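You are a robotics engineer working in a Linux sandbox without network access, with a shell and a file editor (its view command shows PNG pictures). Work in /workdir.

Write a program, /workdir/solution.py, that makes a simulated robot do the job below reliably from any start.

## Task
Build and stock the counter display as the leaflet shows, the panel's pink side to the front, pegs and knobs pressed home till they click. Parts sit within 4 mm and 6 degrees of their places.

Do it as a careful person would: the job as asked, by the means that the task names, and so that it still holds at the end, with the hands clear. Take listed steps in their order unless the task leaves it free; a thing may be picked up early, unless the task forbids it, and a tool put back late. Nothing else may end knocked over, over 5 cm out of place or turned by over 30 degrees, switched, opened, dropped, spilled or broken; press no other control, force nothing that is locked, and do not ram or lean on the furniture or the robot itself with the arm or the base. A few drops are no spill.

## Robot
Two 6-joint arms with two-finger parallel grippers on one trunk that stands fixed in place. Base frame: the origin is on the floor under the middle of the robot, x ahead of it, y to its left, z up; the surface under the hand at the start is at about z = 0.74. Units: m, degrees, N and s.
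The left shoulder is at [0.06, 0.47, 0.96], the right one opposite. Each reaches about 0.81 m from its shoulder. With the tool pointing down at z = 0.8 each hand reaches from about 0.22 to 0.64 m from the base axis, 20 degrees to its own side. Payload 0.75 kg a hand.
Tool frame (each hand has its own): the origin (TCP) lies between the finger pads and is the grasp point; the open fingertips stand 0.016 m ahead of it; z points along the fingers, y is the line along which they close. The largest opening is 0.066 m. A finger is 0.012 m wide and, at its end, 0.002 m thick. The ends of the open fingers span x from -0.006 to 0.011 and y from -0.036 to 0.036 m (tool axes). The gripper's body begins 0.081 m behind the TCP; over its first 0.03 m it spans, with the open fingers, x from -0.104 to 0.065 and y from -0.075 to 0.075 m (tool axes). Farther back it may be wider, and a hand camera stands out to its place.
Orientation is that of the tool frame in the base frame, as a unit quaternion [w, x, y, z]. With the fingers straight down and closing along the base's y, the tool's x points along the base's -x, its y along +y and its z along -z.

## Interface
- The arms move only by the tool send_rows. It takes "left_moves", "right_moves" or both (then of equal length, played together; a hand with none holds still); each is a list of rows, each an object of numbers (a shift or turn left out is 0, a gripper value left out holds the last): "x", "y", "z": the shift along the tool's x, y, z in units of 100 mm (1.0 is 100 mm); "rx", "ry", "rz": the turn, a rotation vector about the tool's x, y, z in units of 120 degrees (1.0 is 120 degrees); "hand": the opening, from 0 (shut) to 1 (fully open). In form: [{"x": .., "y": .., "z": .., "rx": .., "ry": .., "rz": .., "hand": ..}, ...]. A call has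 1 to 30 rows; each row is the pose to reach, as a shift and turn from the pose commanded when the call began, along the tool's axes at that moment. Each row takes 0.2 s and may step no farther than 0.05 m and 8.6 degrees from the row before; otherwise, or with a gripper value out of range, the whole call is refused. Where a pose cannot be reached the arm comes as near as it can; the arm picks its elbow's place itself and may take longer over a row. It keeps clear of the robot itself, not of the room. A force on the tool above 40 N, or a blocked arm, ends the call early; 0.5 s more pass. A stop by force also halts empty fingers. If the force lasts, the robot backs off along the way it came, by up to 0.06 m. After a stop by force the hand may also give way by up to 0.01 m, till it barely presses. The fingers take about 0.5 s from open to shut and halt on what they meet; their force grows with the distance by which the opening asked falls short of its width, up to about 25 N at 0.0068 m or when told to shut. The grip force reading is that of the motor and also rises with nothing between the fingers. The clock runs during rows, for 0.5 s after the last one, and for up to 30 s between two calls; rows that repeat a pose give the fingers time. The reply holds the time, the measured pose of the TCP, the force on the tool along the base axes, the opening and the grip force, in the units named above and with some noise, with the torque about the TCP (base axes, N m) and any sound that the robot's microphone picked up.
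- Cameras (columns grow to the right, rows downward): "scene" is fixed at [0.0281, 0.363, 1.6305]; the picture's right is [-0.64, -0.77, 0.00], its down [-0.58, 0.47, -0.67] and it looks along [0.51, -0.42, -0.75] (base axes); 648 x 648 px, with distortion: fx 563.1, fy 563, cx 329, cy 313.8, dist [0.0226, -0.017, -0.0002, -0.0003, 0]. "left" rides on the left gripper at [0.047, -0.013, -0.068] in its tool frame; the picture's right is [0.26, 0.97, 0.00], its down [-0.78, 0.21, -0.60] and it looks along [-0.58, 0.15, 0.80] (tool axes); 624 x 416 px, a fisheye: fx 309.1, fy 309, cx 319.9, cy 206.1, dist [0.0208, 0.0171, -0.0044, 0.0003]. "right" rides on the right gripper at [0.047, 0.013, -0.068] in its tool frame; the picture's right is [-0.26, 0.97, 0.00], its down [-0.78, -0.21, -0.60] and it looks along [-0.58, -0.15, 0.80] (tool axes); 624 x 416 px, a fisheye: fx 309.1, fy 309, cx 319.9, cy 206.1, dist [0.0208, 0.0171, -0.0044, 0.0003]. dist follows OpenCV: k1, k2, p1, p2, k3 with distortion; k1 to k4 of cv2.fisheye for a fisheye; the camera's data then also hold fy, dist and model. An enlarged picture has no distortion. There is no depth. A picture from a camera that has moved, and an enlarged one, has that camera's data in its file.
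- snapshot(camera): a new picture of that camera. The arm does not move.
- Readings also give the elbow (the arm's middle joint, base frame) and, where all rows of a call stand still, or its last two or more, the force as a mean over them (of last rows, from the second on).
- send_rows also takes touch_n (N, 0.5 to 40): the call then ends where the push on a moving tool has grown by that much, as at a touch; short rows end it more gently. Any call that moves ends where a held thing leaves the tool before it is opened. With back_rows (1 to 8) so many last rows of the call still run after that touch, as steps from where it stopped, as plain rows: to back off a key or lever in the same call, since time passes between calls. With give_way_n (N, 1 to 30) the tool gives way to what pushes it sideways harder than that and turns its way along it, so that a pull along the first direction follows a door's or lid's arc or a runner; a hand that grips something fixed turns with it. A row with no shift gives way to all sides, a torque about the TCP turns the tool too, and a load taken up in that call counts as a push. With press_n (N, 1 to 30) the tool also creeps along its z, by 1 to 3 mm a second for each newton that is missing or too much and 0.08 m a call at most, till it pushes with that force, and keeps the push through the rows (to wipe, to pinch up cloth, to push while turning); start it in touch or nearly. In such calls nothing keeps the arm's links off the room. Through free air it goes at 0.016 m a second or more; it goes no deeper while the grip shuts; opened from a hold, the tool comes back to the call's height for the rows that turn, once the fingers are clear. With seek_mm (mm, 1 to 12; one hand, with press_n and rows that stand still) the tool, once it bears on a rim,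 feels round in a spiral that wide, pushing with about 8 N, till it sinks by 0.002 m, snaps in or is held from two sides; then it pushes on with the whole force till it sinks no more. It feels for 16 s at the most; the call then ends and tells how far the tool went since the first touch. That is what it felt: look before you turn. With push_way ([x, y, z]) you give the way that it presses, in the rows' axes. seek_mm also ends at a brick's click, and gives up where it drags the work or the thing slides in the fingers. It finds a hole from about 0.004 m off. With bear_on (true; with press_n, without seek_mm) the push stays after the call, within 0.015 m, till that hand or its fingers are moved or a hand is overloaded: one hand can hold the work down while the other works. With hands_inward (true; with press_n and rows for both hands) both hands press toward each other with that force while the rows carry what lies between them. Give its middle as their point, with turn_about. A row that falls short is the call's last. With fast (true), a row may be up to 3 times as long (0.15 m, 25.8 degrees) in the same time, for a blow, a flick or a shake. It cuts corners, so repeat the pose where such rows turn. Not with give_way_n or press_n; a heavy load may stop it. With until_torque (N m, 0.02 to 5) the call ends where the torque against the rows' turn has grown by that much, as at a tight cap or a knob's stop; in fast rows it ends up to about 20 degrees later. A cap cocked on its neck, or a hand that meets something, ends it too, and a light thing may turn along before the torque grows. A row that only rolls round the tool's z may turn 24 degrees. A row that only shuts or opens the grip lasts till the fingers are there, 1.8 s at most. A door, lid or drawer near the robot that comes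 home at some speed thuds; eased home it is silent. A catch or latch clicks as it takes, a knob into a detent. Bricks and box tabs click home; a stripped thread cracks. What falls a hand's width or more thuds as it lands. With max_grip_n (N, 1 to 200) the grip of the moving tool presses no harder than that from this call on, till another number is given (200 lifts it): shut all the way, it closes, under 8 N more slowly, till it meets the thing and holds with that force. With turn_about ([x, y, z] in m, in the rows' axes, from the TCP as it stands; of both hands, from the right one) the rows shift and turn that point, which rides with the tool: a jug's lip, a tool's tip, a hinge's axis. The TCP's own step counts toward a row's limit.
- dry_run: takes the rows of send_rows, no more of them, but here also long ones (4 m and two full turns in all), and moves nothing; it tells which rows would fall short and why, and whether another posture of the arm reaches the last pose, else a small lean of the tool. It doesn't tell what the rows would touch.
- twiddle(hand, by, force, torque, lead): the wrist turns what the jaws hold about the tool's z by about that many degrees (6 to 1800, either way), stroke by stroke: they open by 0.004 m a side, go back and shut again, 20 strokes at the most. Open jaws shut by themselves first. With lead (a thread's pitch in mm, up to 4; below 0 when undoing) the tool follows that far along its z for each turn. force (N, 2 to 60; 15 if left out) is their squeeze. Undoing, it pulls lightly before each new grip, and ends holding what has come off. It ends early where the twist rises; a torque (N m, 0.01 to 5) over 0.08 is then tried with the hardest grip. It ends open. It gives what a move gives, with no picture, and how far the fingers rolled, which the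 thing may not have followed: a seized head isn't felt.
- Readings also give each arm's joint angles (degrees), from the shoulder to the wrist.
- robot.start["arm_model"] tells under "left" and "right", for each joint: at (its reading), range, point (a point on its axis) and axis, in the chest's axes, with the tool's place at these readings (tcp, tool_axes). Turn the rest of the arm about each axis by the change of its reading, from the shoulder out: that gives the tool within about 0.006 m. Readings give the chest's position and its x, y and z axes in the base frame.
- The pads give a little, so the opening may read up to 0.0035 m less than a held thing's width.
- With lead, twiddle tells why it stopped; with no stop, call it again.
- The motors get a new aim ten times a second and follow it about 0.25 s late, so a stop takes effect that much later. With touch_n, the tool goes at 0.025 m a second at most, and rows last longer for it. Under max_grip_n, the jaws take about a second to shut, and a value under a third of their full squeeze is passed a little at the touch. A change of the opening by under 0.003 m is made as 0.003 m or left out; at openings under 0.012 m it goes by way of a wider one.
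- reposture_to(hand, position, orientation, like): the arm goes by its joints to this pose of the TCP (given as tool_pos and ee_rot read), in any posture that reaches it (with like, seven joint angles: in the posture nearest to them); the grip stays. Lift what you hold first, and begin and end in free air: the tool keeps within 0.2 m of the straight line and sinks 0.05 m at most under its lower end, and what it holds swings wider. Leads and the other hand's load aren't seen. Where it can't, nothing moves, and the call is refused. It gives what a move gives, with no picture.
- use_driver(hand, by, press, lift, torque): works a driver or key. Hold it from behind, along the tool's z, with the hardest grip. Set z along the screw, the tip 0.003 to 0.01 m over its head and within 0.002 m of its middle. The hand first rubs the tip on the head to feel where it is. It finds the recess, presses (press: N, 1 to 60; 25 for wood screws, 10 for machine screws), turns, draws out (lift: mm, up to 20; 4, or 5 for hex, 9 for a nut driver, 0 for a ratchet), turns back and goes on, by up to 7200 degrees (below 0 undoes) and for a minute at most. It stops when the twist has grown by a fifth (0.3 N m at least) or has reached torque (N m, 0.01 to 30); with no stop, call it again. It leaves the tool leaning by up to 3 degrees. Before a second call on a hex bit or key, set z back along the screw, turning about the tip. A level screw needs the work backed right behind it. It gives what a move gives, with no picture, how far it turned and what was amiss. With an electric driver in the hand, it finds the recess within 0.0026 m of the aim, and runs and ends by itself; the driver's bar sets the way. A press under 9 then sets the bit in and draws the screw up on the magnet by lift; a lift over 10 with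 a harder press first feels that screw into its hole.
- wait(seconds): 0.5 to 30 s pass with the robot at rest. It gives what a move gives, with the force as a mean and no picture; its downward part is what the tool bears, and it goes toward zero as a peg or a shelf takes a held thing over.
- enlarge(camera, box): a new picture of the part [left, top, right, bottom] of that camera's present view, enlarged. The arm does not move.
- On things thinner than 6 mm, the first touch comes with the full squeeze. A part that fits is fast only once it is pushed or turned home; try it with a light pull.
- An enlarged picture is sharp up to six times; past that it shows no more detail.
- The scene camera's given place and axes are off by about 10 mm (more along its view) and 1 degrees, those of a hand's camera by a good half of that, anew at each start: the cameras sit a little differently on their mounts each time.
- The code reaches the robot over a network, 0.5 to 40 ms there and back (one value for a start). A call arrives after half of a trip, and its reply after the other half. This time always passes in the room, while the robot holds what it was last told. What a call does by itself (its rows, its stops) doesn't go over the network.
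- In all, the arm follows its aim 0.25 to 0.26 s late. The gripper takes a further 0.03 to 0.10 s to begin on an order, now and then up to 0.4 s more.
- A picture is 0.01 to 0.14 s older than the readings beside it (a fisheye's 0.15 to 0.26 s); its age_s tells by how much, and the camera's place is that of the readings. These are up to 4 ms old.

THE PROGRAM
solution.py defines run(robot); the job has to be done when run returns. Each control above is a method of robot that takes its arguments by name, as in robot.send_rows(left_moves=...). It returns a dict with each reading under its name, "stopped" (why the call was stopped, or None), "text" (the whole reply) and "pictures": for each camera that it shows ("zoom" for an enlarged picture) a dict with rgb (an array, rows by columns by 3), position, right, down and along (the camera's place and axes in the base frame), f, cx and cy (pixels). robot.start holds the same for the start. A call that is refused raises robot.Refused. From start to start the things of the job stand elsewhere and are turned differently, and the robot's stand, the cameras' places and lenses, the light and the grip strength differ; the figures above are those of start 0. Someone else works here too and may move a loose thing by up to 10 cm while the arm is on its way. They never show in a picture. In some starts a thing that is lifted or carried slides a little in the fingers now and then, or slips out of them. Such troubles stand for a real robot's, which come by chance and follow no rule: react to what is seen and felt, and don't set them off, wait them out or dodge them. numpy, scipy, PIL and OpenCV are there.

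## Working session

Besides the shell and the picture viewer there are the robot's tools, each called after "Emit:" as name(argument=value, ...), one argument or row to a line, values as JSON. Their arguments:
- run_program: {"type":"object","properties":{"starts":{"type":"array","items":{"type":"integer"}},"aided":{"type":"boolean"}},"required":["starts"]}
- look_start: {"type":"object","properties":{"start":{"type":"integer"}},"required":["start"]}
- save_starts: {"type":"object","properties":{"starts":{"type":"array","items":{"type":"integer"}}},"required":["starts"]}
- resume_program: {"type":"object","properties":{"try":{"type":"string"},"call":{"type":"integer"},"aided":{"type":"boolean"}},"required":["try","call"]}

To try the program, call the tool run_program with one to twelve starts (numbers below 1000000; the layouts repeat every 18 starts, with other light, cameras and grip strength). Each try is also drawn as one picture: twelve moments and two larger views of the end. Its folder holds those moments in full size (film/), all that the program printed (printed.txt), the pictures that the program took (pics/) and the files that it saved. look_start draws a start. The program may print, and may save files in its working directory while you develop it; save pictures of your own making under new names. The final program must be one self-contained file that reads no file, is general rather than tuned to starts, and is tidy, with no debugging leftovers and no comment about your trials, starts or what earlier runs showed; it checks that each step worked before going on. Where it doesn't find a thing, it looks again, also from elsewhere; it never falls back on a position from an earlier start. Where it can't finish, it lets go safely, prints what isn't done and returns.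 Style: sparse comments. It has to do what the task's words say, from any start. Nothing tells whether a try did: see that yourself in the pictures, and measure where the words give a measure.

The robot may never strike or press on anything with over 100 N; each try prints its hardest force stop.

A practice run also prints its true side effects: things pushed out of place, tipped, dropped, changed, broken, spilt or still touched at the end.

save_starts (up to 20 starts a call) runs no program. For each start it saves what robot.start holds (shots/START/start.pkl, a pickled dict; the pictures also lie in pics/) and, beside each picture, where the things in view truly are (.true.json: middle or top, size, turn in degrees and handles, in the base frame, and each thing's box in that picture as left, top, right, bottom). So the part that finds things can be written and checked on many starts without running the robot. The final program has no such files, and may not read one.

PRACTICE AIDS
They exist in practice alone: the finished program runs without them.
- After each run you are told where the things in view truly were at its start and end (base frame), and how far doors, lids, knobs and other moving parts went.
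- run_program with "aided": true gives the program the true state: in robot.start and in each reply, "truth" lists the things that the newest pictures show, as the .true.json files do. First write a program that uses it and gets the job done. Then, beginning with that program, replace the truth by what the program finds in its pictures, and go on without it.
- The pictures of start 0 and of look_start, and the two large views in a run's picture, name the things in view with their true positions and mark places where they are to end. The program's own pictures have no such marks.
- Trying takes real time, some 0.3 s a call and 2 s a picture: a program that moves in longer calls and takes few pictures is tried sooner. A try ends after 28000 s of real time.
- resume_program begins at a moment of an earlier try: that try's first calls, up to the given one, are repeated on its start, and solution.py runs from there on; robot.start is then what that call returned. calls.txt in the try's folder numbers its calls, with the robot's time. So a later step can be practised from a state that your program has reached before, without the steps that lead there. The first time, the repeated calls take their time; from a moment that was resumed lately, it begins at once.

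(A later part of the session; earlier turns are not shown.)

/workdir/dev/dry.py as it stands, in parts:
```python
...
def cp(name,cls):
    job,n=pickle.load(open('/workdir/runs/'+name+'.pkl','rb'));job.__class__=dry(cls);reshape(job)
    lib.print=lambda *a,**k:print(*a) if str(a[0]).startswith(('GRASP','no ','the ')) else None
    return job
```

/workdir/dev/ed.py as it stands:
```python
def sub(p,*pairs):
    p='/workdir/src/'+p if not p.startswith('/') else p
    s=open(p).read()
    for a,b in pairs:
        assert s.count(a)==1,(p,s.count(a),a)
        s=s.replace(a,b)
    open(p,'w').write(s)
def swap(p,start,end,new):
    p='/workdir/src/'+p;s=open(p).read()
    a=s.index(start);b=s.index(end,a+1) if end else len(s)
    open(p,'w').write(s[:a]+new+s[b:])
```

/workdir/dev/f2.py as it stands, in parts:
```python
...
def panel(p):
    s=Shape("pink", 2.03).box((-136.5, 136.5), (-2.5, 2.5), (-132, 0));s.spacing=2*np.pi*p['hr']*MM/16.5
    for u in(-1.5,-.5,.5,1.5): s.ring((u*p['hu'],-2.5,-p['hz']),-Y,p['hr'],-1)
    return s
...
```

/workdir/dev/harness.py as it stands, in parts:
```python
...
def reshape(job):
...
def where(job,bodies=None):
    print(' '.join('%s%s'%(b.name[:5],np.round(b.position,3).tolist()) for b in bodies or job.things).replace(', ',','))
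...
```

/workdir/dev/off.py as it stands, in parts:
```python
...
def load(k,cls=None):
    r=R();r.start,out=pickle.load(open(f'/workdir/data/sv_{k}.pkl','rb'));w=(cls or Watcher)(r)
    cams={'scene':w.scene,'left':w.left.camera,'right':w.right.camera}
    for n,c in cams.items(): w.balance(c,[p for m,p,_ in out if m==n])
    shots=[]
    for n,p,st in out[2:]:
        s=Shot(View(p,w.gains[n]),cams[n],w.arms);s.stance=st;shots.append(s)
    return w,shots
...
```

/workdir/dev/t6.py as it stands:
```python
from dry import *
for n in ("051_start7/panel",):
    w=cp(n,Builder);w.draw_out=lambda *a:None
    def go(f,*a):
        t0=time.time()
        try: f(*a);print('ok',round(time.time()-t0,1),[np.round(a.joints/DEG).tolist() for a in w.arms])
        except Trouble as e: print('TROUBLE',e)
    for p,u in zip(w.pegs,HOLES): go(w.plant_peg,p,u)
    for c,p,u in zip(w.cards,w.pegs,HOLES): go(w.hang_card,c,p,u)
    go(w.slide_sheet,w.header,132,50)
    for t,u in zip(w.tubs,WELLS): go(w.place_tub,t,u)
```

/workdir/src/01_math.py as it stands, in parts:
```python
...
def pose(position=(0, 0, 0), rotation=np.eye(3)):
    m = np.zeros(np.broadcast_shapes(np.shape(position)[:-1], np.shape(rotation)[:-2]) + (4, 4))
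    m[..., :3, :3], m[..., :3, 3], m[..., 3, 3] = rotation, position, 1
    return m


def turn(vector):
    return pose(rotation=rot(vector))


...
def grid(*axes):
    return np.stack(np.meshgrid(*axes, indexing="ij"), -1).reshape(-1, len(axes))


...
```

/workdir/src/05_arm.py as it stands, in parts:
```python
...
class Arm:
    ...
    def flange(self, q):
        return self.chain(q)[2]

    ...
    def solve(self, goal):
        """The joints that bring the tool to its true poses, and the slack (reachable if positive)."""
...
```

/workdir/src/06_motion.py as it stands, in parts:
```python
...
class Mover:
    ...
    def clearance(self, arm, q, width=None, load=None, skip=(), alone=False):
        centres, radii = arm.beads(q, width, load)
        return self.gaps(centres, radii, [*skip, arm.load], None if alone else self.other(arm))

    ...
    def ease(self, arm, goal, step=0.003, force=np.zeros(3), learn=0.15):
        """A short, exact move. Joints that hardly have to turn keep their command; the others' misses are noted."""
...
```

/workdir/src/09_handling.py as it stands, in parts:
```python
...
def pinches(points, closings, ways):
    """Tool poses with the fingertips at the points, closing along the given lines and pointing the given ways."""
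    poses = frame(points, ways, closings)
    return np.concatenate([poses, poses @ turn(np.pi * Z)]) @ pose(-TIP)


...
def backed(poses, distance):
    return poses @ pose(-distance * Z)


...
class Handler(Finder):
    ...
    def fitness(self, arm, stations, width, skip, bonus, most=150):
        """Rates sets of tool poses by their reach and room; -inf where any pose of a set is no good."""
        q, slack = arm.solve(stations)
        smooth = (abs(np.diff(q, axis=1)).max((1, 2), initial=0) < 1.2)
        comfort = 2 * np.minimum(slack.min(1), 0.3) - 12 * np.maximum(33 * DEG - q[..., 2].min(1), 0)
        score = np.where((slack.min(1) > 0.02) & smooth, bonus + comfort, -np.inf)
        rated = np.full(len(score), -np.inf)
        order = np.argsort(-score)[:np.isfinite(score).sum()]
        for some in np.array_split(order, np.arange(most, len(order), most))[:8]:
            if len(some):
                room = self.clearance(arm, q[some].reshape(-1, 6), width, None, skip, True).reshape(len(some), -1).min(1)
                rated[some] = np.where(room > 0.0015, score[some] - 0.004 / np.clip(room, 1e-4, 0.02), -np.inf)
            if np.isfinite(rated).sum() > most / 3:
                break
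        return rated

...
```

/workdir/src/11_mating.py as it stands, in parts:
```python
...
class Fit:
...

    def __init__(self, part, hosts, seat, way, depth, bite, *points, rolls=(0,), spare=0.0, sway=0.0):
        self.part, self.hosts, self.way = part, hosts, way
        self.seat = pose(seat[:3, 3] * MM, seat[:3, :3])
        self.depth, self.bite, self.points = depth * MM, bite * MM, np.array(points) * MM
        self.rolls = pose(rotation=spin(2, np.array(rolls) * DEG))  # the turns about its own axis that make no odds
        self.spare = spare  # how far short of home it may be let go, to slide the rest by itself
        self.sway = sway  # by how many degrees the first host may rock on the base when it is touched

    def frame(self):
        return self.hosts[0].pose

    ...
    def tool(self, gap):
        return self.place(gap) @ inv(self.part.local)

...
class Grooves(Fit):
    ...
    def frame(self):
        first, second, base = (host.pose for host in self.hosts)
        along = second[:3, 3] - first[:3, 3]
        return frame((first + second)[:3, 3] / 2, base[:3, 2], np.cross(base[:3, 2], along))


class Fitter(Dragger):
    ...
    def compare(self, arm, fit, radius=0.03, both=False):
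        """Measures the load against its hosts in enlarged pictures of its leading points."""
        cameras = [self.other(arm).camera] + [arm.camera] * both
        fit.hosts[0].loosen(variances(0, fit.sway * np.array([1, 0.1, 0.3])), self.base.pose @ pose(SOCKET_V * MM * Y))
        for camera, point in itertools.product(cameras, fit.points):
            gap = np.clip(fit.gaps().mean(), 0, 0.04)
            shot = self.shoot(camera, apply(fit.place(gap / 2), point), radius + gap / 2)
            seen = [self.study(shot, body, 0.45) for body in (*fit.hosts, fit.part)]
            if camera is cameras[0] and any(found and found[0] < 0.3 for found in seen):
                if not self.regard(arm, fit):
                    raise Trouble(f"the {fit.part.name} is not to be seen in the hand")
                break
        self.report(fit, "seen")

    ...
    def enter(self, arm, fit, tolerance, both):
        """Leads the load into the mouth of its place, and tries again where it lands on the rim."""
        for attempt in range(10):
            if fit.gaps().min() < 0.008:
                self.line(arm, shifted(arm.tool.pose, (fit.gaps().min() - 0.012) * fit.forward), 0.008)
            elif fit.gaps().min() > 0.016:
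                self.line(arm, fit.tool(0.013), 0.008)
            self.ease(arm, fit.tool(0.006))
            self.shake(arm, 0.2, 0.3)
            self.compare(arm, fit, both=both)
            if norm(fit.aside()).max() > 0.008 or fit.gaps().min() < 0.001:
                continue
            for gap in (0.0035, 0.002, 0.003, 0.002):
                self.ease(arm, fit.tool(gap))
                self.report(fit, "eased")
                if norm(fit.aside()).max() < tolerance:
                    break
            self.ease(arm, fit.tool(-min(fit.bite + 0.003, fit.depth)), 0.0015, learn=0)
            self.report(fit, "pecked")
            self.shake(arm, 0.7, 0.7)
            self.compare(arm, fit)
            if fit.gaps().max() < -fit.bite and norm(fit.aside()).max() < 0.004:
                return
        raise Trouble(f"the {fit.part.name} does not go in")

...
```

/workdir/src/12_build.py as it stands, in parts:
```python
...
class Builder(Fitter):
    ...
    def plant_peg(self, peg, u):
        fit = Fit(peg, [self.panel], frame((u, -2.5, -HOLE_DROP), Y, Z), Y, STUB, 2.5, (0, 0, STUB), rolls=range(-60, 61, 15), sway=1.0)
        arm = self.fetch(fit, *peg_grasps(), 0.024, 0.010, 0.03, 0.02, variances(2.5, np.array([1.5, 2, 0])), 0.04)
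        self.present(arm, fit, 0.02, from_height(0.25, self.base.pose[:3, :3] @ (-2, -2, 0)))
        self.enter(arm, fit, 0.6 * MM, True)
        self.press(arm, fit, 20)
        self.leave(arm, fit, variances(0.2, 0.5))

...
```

```bash
cd /workdir; cat > dev/mv.py <<'E'
from harness import *
def moves(n):
    out=[]
    with open(glob.glob('/workdir/runs/%s*/moves.pkl'%n)[0],'rb') as f:
        try:
            while 1: out.append(pickle.load(f))
        except EOFError: return out
if __name__=='__main__':
  M=moves(sys.argv[1]);a=pickle.load(open('/workdir/runs/051_start7/panel.pkl','rb'))[0].right
  js=[int(x) for x in sys.argv[4].split(',')]
  for n,side,st,q0,c0,cm,q1,wt,r,ld,dr,sk in M:
    if int(sys.argv[2])<=n<=int(sys.argv[3]):
        h0=c0-(q0-SAG*wt);h1=cm[-1]-(q1-SAG*wt);pl=FRICTION+LOAD_FRICTION*abs(wt)
        print(n,side[0],st[0][:4],len(cm),' | '.join('J%d dc%6.2f dq%6.2f h%5.2f>%5.2f d%5.2f p%4.2f'%(j+1,(cm[-1]-c0)[j]/DEG,(q1-q0)[j]/DEG,h0[j]/DEG,h1[j]/DEG,dr[j]/DEG,(pl+sk)[j]/DEG) for j in js))
E
./py mv.py 057 232 290 0,1,2
```

```text
232 r foll 32 J1 dc-62.17 dq-62.09 h-0.01>-0.10 d-0.01 p0.13 | J2 dc 26.08 dq 25.65 h-0.27> 0.17 d-0.07 p1.29 | J3 dc-66.39 dq-66.35 h-0.00>-0.04 d 0.04 p0.40
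233 l foll 24 J1 dc 11.71 dq 11.66 h 0.08> 0.14 d 0.07 p0.11 | J2 dc 36.02 dq 36.84 h 0.50>-0.32 d 0.01 p0.99 | J3 dc 15.71 dq 15.45 h 0.02> 0.29 d-0.12 p0.47
236 r foll 5 J1 dc  1.36 dq  1.03 h-0.12> 0.22 d-0.01 p0.13 | J2 dc  3.34 dq  2.15 h 0.17> 1.36 d 0.02 p1.30 | J3 dc -4.29 dq -3.95 h 0.01>-0.33 d 0.01 p0.40
237 r ease 4 J1 dc  0.61 dq  0.68 h 0.22> 0.15 d-0.01 p0.13 | J2 dc  1.32 dq  1.40 h 1.38> 1.29 d 0.04 p1.31 | J3 dc -2.45 dq -2.53 h-0.33>-0.24 d 0.04 p0.40
240 r ease 4 J1 dc  0.26 dq  0.42 h 0.15>-0.02 d-0.01 p0.13 | J2 dc -2.99 dq -0.55 h 1.19>-1.25 d 0.03 p1.30 | J3 dc  1.68 dq  1.52 h-0.02> 0.13 d 0.06 p0.38
241 r ease 3 J1 dc  0.00 dq -0.01 h-0.02>-0.00 d-0.03 p0.11 | J2 dc  2.90 dq  0.42 h-1.25> 1.23 d 0.03 p1.30 | J3 dc -1.34 dq -0.98 h 0.14>-0.22 d 0.01 p0.34
242 r ease 6 J1 dc  0.72 dq  0.44 h-0.00> 0.27 d-0.03 p0.11 | J2 dc  1.55 dq  1.28 h 1.24> 1.52 d 0.02 p1.29 | J3 dc -2.98 dq -2.59 h-0.22>-0.61 d 0.03 p0.32
244 r foll 5 J1 dc -1.36 dq -0.92 h 0.27>-0.17 d-0.03 p0.11 | J2 dc -5.02 dq -1.94 h 1.50>-1.58 d 0.02 p1.28 | J3 dc  5.16 dq  3.63 h-0.61> 0.91 d 0.03 p0.32
245 r ease 4 J1 dc  1.27 dq  0.91 h-0.17> 0.20 d-0.03 p0.11 | J2 dc  4.86 dq  1.64 h-1.57> 1.66 d-0.11 p1.29 | J3 dc -5.34 dq -3.61 h 0.92>-0.81 d 0.25 p0.32
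248 r ease 3 J1 dc -0.85 dq -0.27 h 0.19>-0.39 d-0.01 p0.13 | J2 dc -3.88 dq -0.82 h 1.60>-1.47 d-0.04 p1.36 | J3 dc  3.60 dq  2.10 h-0.67> 0.83 d 0.18 p0.40
249 r ease 3 J1 dc  0.06 dq -0.12 h-0.39>-0.21 d-0.05 p0.17 | J2 dc  3.02 dq  0.03 h-1.47> 1.52 d-0.05 p1.37 | J3 dc -1.39 dq -0.19 h 0.84>-0.36 d 0.22 p0.44
250 r ease 3 J1 dc -0.08 dq -0.15 h-0.21>-0.14 d-0.05 p0.17 | J2 dc  0.00 dq  0.48 h 1.53> 1.04 d-0.02 p1.40 | J3 dc  1.25 dq  0.29 h-0.36> 0.61 d 0.20 p0.46
251 r ease 4 J1 dc  0.42 dq  0.22 h-0.14> 0.06 d-0.04 p0.16 | J2 dc -2.73 dq -0.30 h 1.04>-1.39 d-0.02 p1.40 | J3 dc -1.30 dq -1.10 h 0.61> 0.41 d 0.19 p0.45
252 r ease 8 J1 dc  0.61 dq  0.39 h 0.06> 0.29 d-0.05 p0.15 | J2 dc  4.43 dq  1.60 h-1.39> 1.45 d-0.01 p1.40 | J3 dc -2.97 dq -2.40 h 0.42>-0.15 d 0.26 p0.37
254 r foll 5 J1 dc -1.42 dq -0.99 h 0.29>-0.13 d-0.05 p0.15 | J2 dc -5.17 dq -2.22 h 1.43>-1.52 d-0.01 p1.39 | J3 dc  5.14 dq  4.16 h-0.15> 0.83 d 0.26 p0.37
255 r ease 4 J1 dc  1.54 dq  1.21 h-0.13> 0.19 d-0.05 p0.15 | J2 dc  5.22 dq  2.21 h-1.51> 1.50 d-0.06 p1.40 | J3 dc -5.70 dq -4.25 h 0.83>-0.62 d 0.34 p0.37
258 r ease 3 J1 dc -0.85 dq -0.47 h 0.17>-0.22 d-0.03 p0.16 | J2 dc -4.32 dq -1.49 h 1.55>-1.29 d-0.04 p1.42 | J3 dc  4.10 dq  3.21 h-0.66> 0.22 d 0.26 p0.45
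259 r ease 3 J1 dc  0.45 dq -0.01 h-0.22> 0.24 d-0.04 p0.16 | J2 dc  3.17 dq  0.67 h-1.29> 1.22 d-0.01 p1.40 | J3 dc -1.53 dq -1.46 h 0.23> 0.16 d 0.19 p0.38
260 r ease 7 J1 dc  0.66 dq  0.57 h 0.24> 0.32 d-0.02 p0.18 | J2 dc  1.65 dq  1.74 h 1.23> 1.15 d-0.04 p1.38 | J3 dc -3.16 dq -3.37 h 0.16> 0.38 d 0.24 p0.32
262 r foll 5 J1 dc -1.47 dq -0.96 h 0.32>-0.19 d-0.02 p0.18 | J2 dc -5.05 dq -2.50 h 1.12>-1.42 d-0.04 p1.37 | J3 dc  4.90 dq  4.72 h 0.38> 0.56 d 0.24 p0.32
263 r ease 4 J1 dc  1.75 dq  1.31 h-0.19> 0.25 d-0.02 p0.18 | J2 dc  6.03 dq  3.35 h-1.40> 1.27 d-0.04 p1.38 | J3 dc -7.36 dq -6.78 h 0.57>-0.02 d 0.24 p0.32
266 r ease 3 J1 dc -0.88 dq -0.48 h 0.24>-0.16 d-0.01 p0.19 | J2 dc -3.91 dq -0.42 h 1.25>-2.24 d-0.05 p1.37 | J3 dc  3.24 dq  1.17 h 0.06> 2.12 d 0.25 p0.31
267 r ease 3 J1 dc  0.51 dq  0.17 h-0.16> 0.18 d-0.00 p0.19 | J2 dc  0.23 dq -0.21 h-2.25>-1.81 d-0.13 p1.44 | J3 dc -0.58 dq  0.28 h 2.14> 1.28 d 0.32 p0.39
268 r ease 3 J1 dc -0.46 dq -0.12 h 0.18>-0.16 d-0.00 p0.19 | J2 dc -0.31 dq -0.56 h-1.83>-1.58 d-0.17 p1.48 | J3 dc  0.60 dq  0.99 h 1.30> 0.91 d 0.40 p0.46
269 r ease 3 J1 dc  0.46 dq  0.05 h-0.16> 0.24 d 0.00 p0.18 | J2 dc  3.21 dq  0.63 h-1.58> 1.00 d-0.16 p1.47 | J3 dc -1.42 dq -1.01 h 0.92> 0.52 d 0.41 p0.47
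270 r ease 7 J1 dc  0.64 dq  0.47 h 0.24> 0.40 d 0.01 p0.19 | J2 dc  1.92 dq  1.82 h 1.01> 1.12 d-0.20 p1.43 | J3 dc -3.74 dq -3.62 h 0.52> 0.40 d 0.48 p0.40
272 r foll 5 J1 dc -1.52 dq -0.93 h 0.40>-0.19 d 0.01 p0.19 | J2 dc -5.66 dq -3.74 h 1.09>-0.84 d-0.20 p1.41 | J3 dc  6.05 dq  7.02 h 0.40>-0.56 d 0.48 p0.40
273 r ease 4 J1 dc  1.69 dq  1.25 h-0.19> 0.25 d 0.01 p0.19 | J2 dc  6.34 dq  3.35 h-0.82> 2.17 d 0.04 p1.43 | J3 dc -7.55 dq -6.31 h-0.55>-1.80 d 0.24 p0.40
276 r ease 3 J1 dc -1.07 dq -0.63 h 0.23>-0.22 d 0.02 p0.20 | J2 dc -4.97 dq -2.14 h 2.09>-0.73 d 0.11 p1.49 | J3 dc  5.32 dq  4.29 h-1.63>-0.61 d 0.17 p0.47
277 r ease 3 J1 dc  0.52 dq  0.35 h-0.22>-0.05 d 0.01 p0.20 | J2 dc  3.41 dq  1.25 h-0.73> 1.42 d 0.19 p1.42 | J3 dc -1.74 dq -1.95 h-0.59>-0.38 d 0.09 p0.40
278 r ease 4 J1 dc -0.49 dq -0.34 h-0.05>-0.20 d-0.03 p0.16 | J2 dc -3.10 dq -0.15 h 1.42>-1.53 d 0.16 p1.40 | J3 dc  1.28 dq  0.14 h-0.38> 0.76 d 0.08 p0.41
279 r ease 3 J1 dc  0.41 dq  0.02 h-0.20> 0.20 d-0.03 p0.16 | J2 dc  0.00 dq -0.18 h-1.54>-1.35 d 0.12 p1.44 | J3 dc -1.34 dq -1.07 h 0.78> 0.51 d 0.12 p0.45
280 r ease 9 J1 dc  0.63 dq  0.50 h 0.20> 0.32 d-0.02 p0.17 | J2 dc  5.25 dq  2.13 h-1.35> 1.77 d 0.12 p1.45 | J3 dc -4.09 dq -2.65 h 0.53>-0.91 d 0.20 p0.37
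282 r foll 5 J1 dc -1.46 dq -1.04 h 0.32>-0.10 d-0.02 p0.17 | J2 dc -6.15 dq -3.00 h 1.75>-1.40 d 0.12 p1.44 | J3 dc  7.36 dq  5.93 h-0.91> 0.53 d 0.20 p0.37
283 r ease 5 J1 dc  2.27 dq  1.98 h-0.10> 0.18 d-0.02 p0.17 | J2 dc 10.01 dq  7.93 h-1.36> 0.72 d 0.08 p1.46 | J3 dc-15.26 dq-15.81 h 0.54> 1.09 d 0.18 p0.37
286 r ease 3 J1 dc -0.46 dq -0.08 h 0.16>-0.23 d-0.01 p0.18 | J2 dc -3.54 dq -1.80 h 0.14>-1.60 d 0.01 p1.38 | J3 dc  2.15 dq  3.51 h 2.23> 0.86 d 0.25 p0.30
287 r ease 3 J1 dc  0.47 dq  0.04 h-0.23> 0.20 d-0.02 p0.18 | J2 dc  3.61 dq  0.25 h-1.66> 1.69 d-0.03 p1.41 | J3 dc -2.27 dq -0.43 h 0.99>-0.86 d 0.30 p0.34
288 r ease 3 J1 dc -0.45 dq -0.10 h 0.20>-0.15 d-0.01 p0.19 | J2 dc -3.36 dq  0.58 h 1.69>-2.26 d 0.02 p1.46 | J3 dc  1.74 dq -4.02 h-0.86> 4.91 d 0.23 p0.42
289 r ease 7 J1 dc  0.46 dq  0.04 h-0.15> 0.26 d-0.01 p0.18 | J2 dc  0.47 dq -0.66 h-2.34>-1.21 d-0.06 p1.54 | J3 dc -1.09 dq  3.83 h 5.09> 0.17 d 0.30 p0.49
290 r ease 7 J1 dc  0.62 dq  0.51 h 0.26> 0.37 d 0.01 p0.19 | J2 dc  8.57 dq  2.68 h-1.28> 4.62 d 0.00 p1.48 | J3 dc-11.91 dq -5.10 h 0.32>-6.49 d 0.23 p0.42
```

```bash
cd /workdir; grep "^#2\(8[0-9]\|9[0-3]\) " runs/057_start7/log.txt | cut -c1-220; cat > /tmp/s.py <<'E'
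from mv import *
a=pickle.load(open('/workdir/runs/051_start7/panel.pkl','rb'))[0].right
for n,side,st,q0,c0,cm,q1,wt,r,ld,dr,sk in moves('057'):
    if 280<=n<=290: print(n,fmt(q0/DEG),'c',fmt(cm[-1]/DEG),'q',fmt(q1/DEG),fmt((a.flange(cm[-1])-a.flange(q1))[:3,3]/MM))
E
./py /tmp/s.py
```

```text
#280 send_rows {'right_moves': 9} [0.3764, 0.0758, 0.8965] F[-7.0, -10.9, 1.7] w0.0086 g33.0
#281 enlarge {'camera': 'left', 'box': [286, 81, 390, 185]} 
#282 send_rows {'right_moves': 5} [0.3648, 0.0757, 0.8958] F[17.7, 29.1, 1.3] w0.0086 g32.6
#283 send_rows {'right_moves': 5} [0.3704, 0.0754, 0.8972] F[-12.1, -16.8, -2.1] w0.0086 g33.3
#284 enlarge {'camera': 'left', 'box': [285, 79, 389, 183]} 
#285 enlarge {'camera': 'right', 'box': [249, 147, 438, 336]} 
#286 send_rows {'right_moves': 3} [0.3714, 0.0749, 0.8974] F[8.1, 11.5, -3.8] w0.0086 g33.0
#287 send_rows {'right_moves': 3} [0.3725, 0.0741, 0.8968] F[-13.3, -19.6, -1.8] w0.0086 g32.9
#288 send_rows {'right_moves': 3} [0.3736, 0.0773, 0.9127] F[-5.5, -10.1, -3.8] w0.0086 g32.6
#289 send_rows {'right_moves': 7} [0.3738, 0.0763, 0.8991] F[2.3, 3.3, -5.6] w0.0086 g32.9
#290 send_rows {'right_moves': 7} [0.3776, 0.0753, 0.898] F[-8.5, -11.0, 1.2] w0.0086 g33.5
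#291 enlarge {'camera': 'left', 'box': [286, 80, 390, 184]} 
#292 send_rows {'right_moves': 5} [0.3665, 0.0755, 0.8983] F[18.6, 28.1, 0.4] w0.0086 g32.9
#293 send_rows {'right_moves': 4} [0.371, 0.073, 0.8974] F[-6.5, -9.8, 1.0] w0.0086 g32.8
280 [-58.9 54.5 33.1 -4.6 77.4 -57.6] c [-58.1 56.5 29.2 -4.9 79.6 -56.8] q [-58.4 56.6 30.5 -4.9 79.1 -57.1] [4.3 0.4 8.6]
282 [-58.4 56.6 30.5 -4.9 79.1 -57.1] c [-59.5 50.4 36.6 -4.5 75.9 -58.0] q [-59.4 53.6 36.4 -4.5 76.1 -57.9] [0.6 3.2 34.8]
283 [-59.4 53.6 36.4 -4.5 76.1 -57.9] c [-57.2 60.4 21.3 -9.4 86.4 -56.2] q [-57.4 61.6 20.6 -9.2 87.0 -56.6] [1.9 0.5 9.2]
286 [-57.4 62.1 19.5 -9.2 87.6 -56.7] c [-57.7 56.9 23.5 -8.4 84.8 -56.1] q [-57.5 60.3 23.0 -8.8 85.5 -56.1] [1.0 3.9 35.8]
287 [-57.5 60.3 23.0 -8.8 85.5 -56.1] c [-57.2 60.4 21.3 -8.4 86.0 -56.5] q [-57.4 60.6 22.6 -8.5 85.8 -56.2] [3.6 1.0 9.2]
288 [-57.4 60.6 22.6 -8.5 85.8 -56.2] c [-57.7 57.0 23.1 -8.4 84.9 -56.5] q [-57.5 61.2 18.5 -8.4 87.7 -56.7] [-0.7 1.8 20.8]
289 [-57.5 61.2 18.5 -8.4 87.7 -56.7] c [-57.2 57.4 22.2 -8.4 85.3 -56.2] q [-57.5 60.5 22.4 -8.3 85.2 -56.2] [3.8 0.9 35.4]
290 [-57.5 60.5 22.4 -8.3 85.2 -56.2] c [-56.6 65.9 10.4 -9.0 91.4 -56.8] q [-57.0 63.2 17.3 -8.9 88.0 -56.4] [4.0 -0.6 7.8]
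```

```bash
cd /workdir; cat > /tmp/e.py <<'E'
from ed import *
sub('09_handling.py',('''        comfort = 2 * np.minimum(slack.min(1), 0.3) - 12 * np.maximum(33 * DEG - q[..., 2].min(1), 0)
''','''        stretched = np.maximum(75 * DEG - q[..., 2].min(1), 0)
        comfort = 2 * np.minimum(slack.min(1), 0.3) - 2 * stretched ** 2 - 10 * np.maximum(stretched - 42 * DEG, 0)
'''))
sub('11_mating.py',('''        self.sway = sway  # by how many degrees the first host may rock on the base when it is touched''','''        self.sway = sway  # how far the first host may rock back when it is touched
        self.capture = capture  # how far aside the part may be and still go in'''),('sway=0.0):','sway=0.0,\n                 capture=0.004):'),
('fit.sway * np.array([1, 0.1, 0.3])','fit.sway * np.array([250, 25, 80])'),
('self.ease(arm, fit.tool(0.006))','self.ease(arm, fit.tool(0.006 + fit.sway * (attempt > 0)))'),
('-min(fit.bite + 0.003, fit.depth))','-min(fit.bite + 0.003 + fit.sway, fit.depth))'),
('''.max() < 0.004:
                return''','''.max() < fit.capture:
                return'''))
sub('12_build.py',('STUB, 2.5, (0, 0, STUB), rolls=range(-60, 61, 15), sway=1.0)','STUB, -1.5, (0, 0, STUB),\n                  rolls=range(-60, 61, 15), sway=0.004, capture=0.0012)'))
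E
./py /tmp/e.py;  ./py t6.py
```

```text
GRASP peg right [0.0 -3.6 -23.3] z [0.00 -0.97 0.26] x [0.00 -0.26 -0.97] -0.34
TROUBLE the peg does not click
TROUBLE no way to hold the peg
TROUBLE no way to hold the peg
TROUBLE no way to hold the peg
TROUBLE no way to hold the red card
TROUBLE no way to hold the yellow card
TROUBLE no way to hold the blue card
TROUBLE no way to hold the purple card
GRASP header left [-11.0 2.9 -10.2] z [0.61 0.30 -0.73] x [-0.77 -0.00 -0.64] -6.08
ok 1.6 [[40.0, 22.0, 81.0, 39.0, 53.0, -61.0], [-75.0, 5.0, 111.0, 71.0, 42.0, -123.0]]
TROUBLE no way to hold the black tub
TROUBLE no way to hold the orange tub
GRASP green tub left [-0.0 -0.2 -18.0] z [-0.48 -0.44 -0.76] x [-0.57 -0.51 0.65] -0.1
ok 3.3 [[56.0, 36.0, 92.0, 55.0, 24.0, 110.0], [-83.0, -7.0, 138.0, 55.0, 32.0, -123.0]]
```

Emit:
resume_program(
  try="051_start7",
  call=221,
  aided=true,
)

```text
start 7: the program ran to its end; ended at 410 s after 65 calls; force stops 0; side effects: show peg is still touched; picture: runs/058_start7/film.png
truly, at the start (base frame, m): display base middle [0.593, -0.125, 0.757], turned -93.0 degrees; grooved post middle [0.555, 0.28, 0.854], turned -180.0 degrees; grooved post middle [0.555, 0.21, 0.854], turned -180.0 degrees; pink peg panel middle [0.746, 0.2, 0.81], turned -90.0 degrees; header sign middle [0.695, 0.2, 0.769], turned -90.0 degrees; red hair tie card middle [0.625, -0.442, 0.784], turned -90.0 degrees; yellow hair tie card middle [0.565, -0.358, 0.784], turned -90.0 degrees; blue hair tie card middle [0.625, -0.358, 0.784], turned -90.0 degrees; purple hair tie card middle [0.565, -0.442, 0.784], turned -90.0 degrees; black elastics tub middle [0.414, -0.186, 0.761], turned -135.0 degrees; orange elastics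 tub middle [0.426, -0.077, 0.761], turned 47.0 degrees; green elastics tub middle [0.57, 0.105, 0.761], turned 68.0 degrees; pink post knob middle [0.457, 0.251, 0.76], turned -91.0 degrees; pink post knob middle [0.457, 0.197, 0.76], turned -93.0 degrees; display peg middle [0.466, -0.331, 0.761], turned -90.0 degrees; display peg middle [0.466, -0.377, 0.761], turned -90.0 degrees
truly, at the end (base frame, m): display base middle [0.361, -0.014, 0.764], turned -88.0 degrees; grooved post middle [0.419, 0.131, 0.86], turned -88.0 degrees; grooved post middle [0.427, -0.153, 0.86], turned 92.0 degrees; pink peg panel middle [0.421, -0.01, 0.842], turned -88.0 degrees; header sign middle [0.695, 0.2, 0.769], turned -90.0 degrees; red hair tie card middle [0.625, -0.442, 0.784], turned -90.0 degrees; yellow hair tie card middle [0.565, -0.358, 0.784], turned -90.0 degrees; blue hair tie card middle [0.625, -0.358, 0.784], turned -90.0 degrees; purple hair tie card middle [0.565, -0.442, 0.784], turned -90.0 degrees; black elastics tub middle [0.382, -0.342, 0.761], turned -165.0 degrees; orange elastics tub middle [0.26, -0.266, 0.761], turned 16.0 degrees; green elastics tub middle [0.377, 0.237, 0.761], turned 98.0 degrees; pink post knob middle [0.457, 0.251, 0.76], turned -91.0 degrees; pink post knob middle [0.457, 0.197, 0.76], turned -93.0 degrees; display peg middle [0.466, -0.331, 0.761], turned -90.0 degrees; display peg middle [0.466, -0.377, 0.761], turned -90.0 degrees
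FAILED peg0 lib.Lost: the base is not where it was
```

```bash
cd /workdir; ./l 058 | sed 's/ sd \[[^]]*\]//' | head -90
```

```text
STEP peg0 t=350.4
GRASP peg right [0.0 -3.6 -23.3] z [0.00 -0.97 0.26] x [0.00 -0.26 -0.97] -0.34
  > at peg [0.5 -0.2 0.3][0.2 -0.1 0.2] [-0 25 119 0 22 -2]
  > regarded peg aside [0.0 0.0 4.5] gaps [20.5] tilt [-0.2 -0.2 0.1]
  > seen peg aside [-0.1 2.3 1.4] gaps [7.2] tilt [-0.8 0.4 -0.1]
  > eased peg aside [-0.0 0.5 0.6] gaps [4.1] tilt [-0.1 0.1 0.1]
  > eased peg aside [-0.0 0.3 0.4] gaps [2.7] tilt [-0.1 0.0 0.1]
  > pecked peg aside [-0.0 0.5 0.4] gaps [-4.0] tilt [-0.0 -0.1 0.0]
  > seen peg aside [-0.0 0.7 0.0] gaps [-0.4] tilt [-1.2 0.9 -0.0]
  > press 2.0 [1.8 -0.2 -0.0] [[[0.358, -0.014, 0.757], -88.0, 0, [0.74, 0.774]]] [[[0.409, -0.01, 0.84], -88.0, 88, [0.774, 0.906]]]
  > seen peg aside [-0.0 0.3 0.1] gaps [-0.6] tilt [-1.4 1.5 -0.1]
  > press 2.0 [3.1 0.2 0.0] [[[0.359, -0.014, 0.757], -88.0, 0, [0.74, 0.774]]] [[[0.41, -0.01, 0.841], -88.0, 87, [0.774, 0.907]]]
  > seen peg aside [-0.0 0.5 0.2] gaps [-1.0] tilt [-1.8 1.7 -0.1]
  > press 2.0 [3.4 0.4 0.1] [[[0.359, -0.014, 0.757], -88.0, 0, [0.74, 0.774]]] [[[0.41, -0.01, 0.841], -88.0, 87, [0.774, 0.907]]]
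  > seen peg aside [-0.0 0.6 0.3] gaps [-0.8] tilt [-2.3 1.6 0.1]
  > press 4.0 [4.3 0.6 0.2] [[[0.359, -0.014, 0.758], -88.0, 0, [0.74, 0.775]]] [[[0.411, -0.01, 0.841], -88.0, 87, [0.774, 0.908]]]
  > seen peg aside [-0.0 0.8 0.3] gaps [-0.8] tilt [-2.8 1.7 0.2]
  > press 6.0 [7.2 0.4 0.3] [[[0.359, -0.014, 0.759], -88.0, 2, [0.74, 0.778]]] [[[0.413, -0.01, 0.841], -88.0, 86, [0.775, 0.908]]]
  > seen peg aside [0.1 0.6 0.9] gaps [-3.9] tilt [-3.0 2.1 0.2]
  > press 6.0 [9.5 0.5 0.4] [[[0.359, -0.014, 0.76], -88.0, 2, [0.74, 0.78]]] [[[0.414, -0.01, 0.841], -88.0, 85, [0.775, 0.908]]]
  > seen peg aside [0.1 0.1 1.1] gaps [-6.4] tilt [-3.3 1.8 0.3]
  > press 6.0 [12.3 0.7 0.4] [[[0.36, -0.014, 0.761], -88.0, 3, [0.74, 0.783]]] [[[0.416, -0.01, 0.842], -88.0, 84, [0.775, 0.908]]]
  > regarded peg aside [0.1 2.0 1.6] gaps [-0.5] tilt [-4.2 3.1 0.0]
  > seen peg aside [0.1 2.0 1.6] gaps [-0.5] tilt [-4.2 3.1 0.0]
  > press 6.0 [16.2 0.6 0.3] [[[0.36, -0.014, 0.763], -88.0, 5, [0.739, 0.786]]] [[[0.418, -0.01, 0.842], -88.0, 83, [0.776, 0.908]]]
  > seen peg aside [0.1 2.0 1.2] gaps [-4.3] tilt [-4.1 3.3 -0.1]
  > press 6.0 [19.3 0.8 0.5] [[[0.361, -0.014, 0.764], -88.0, 6, [0.739, 0.789]]] [[[0.421, -0.01, 0.842], -88.0, 82, [0.776, 0.908]]]
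the base is not where it was
Traceback (most recent call last):
lib.Lost: the base is not where it was
```

```bash
cd /workdir; cat > dev/t7.py <<'E'
from dry import *
w=cp('051_start7/panel',Builder);a=w.right;l=w.left
np.set_printoptions(linewidth=200,suppress=True)
for tilt,flip in ((10,0),(25,0),(10,1)):
  ways=np.array([[0,-np.cos(tilt*DEG),np.sin(tilt*DEG)]]);g=pinches((1.5*ways-(0,2.2,23.7))*MM,X,ways)[flip]
  for u in HOLES:
    row=[]
    for roll in range(-60,61,15):
        home=w.panel.pose@frame(np.array((u,-2.5,-18))*MM,Y,Z)@turn(roll*DEG*Z)
        q,s=a.solve(home@g)
        room=w.clearance(a,q,.024,None,[],True)
        if s<.05 or room<.002: row.append('      -       ');continue
        a.joints,a.width=q,.01
        du,t=grid(np.arange(-40,41,10),np.arange(-60,61,10)*DEG).T
        ws=np.outer(np.sin(t),X)-np.outer(np.cos(t),Z)
        gs=w.panel.pose@pinches((np.outer(u+du,X)-8*Z)*MM,Y,ws);du=np.tile(du,2);t=np.tile(t,2)
        st=np.stack([gs,backed(gs,.03)],1);ql,sl=l.solve(st)
        r1=w.clearance(l,ql.reshape(-1,6),.02,None,[w.panel],True).reshape(sl.shape).min(1)
        r2=w.clearance(l,ql.reshape(-1,6),.02,None,w.things).reshape(sl.shape).min(1)
        ok=(sl.min(1)>.1)&(r1>.004)&(ql[:,0,2]>40*DEG)
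        sc=np.where(ok,np.minimum(r2,.025)/MM-.3*abs(du),-99);k=sc.argmax()
        row.append('%3d:%3d,%3d,%3d'%(q[2]/DEG,r2[k]/MM,du[k],t[k]/DEG) if ok.any() else '   none       ')
    print(tilt,flip,'%4d'%u,'|'.join(row))
E
./py t7.py
```

```text
10 0  -96       -       |      -       |      -       |      -       |      -       | 37:-27,  0,  0| 63:-28,  0,-10| 78:-12,  0, 10| 88:  0,-10,  0
10 0  -32       -       |      -       |      -       |      -       | 42:-30,  0, 20| 65:-12,-40, 20| 81: 13,-40, 20| 93: 24,-40, 20|      -       
10 0   32       -       |      -       |      -       | 48:-30,  0, 40| 67:-21,-10, 50| 83: -3,-10, 50| 95: 15,-40, 29|      -       |      -       
10 0   96       -       | 37:-30,-10, 59| 56:-30,  0, 50| 71:-25,  0, 59|      -       |      -       |      -       |      -       |      -       
25 0  -96       -       |      -       |      -       |      -       |      -       | 53:-27,  0,  0| 72:-29,  0,-10|      -       | 94:  0,  0, 10
25 0  -32       -       |      -       |      -       | 31:-29,-10,  0| 59:-27,-10, 20| 76: -3,-40, 20| 90: 23,-40, 20|      -       |108: 25,-40, 20
25 0   32       -       |      -       | 46:-30,  0, 20| 64:-28,  0, 50| 79:-21,-10, 50| 93:  1,-10, 50|104: 24,-40, 29|      -       |      -       
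25 0   96  46:-25,-10, 40| 59:-31,  0, 59| 72:-29,  0, 59| 84:-13,-40, 50| 95:  0,-10, 59|106: 23,-40, 50|115: 25,-40, 40|123: 25,-40, 29|128: 26,-40, 29
10 1  -96       -       |      -       |      -       |      -       |      -       | 40:-25,  0,  0| 64:-26,  0,-10| 79:-10,  0, 10| 89:  1,-10,  0
10 1  -32       -       |      -       |      -       |      -       | 45:-27,  0, 20| 67: -8,-40, 20| 83: 18,-40, 20|      -       |102: 24,-40, 20
10 1   32       -       |      -       |      -       | 51:-20,-20, 29| 69:-18,-10, 50| 84: -1,-10, 50| 97: 21,-40, 29|      -       |      -       
10 1   96       -       |      -       | 59:-22,-10, 50| 73:-20,-10, 59|      -       |      -       |      -       |      -       |      -       
```

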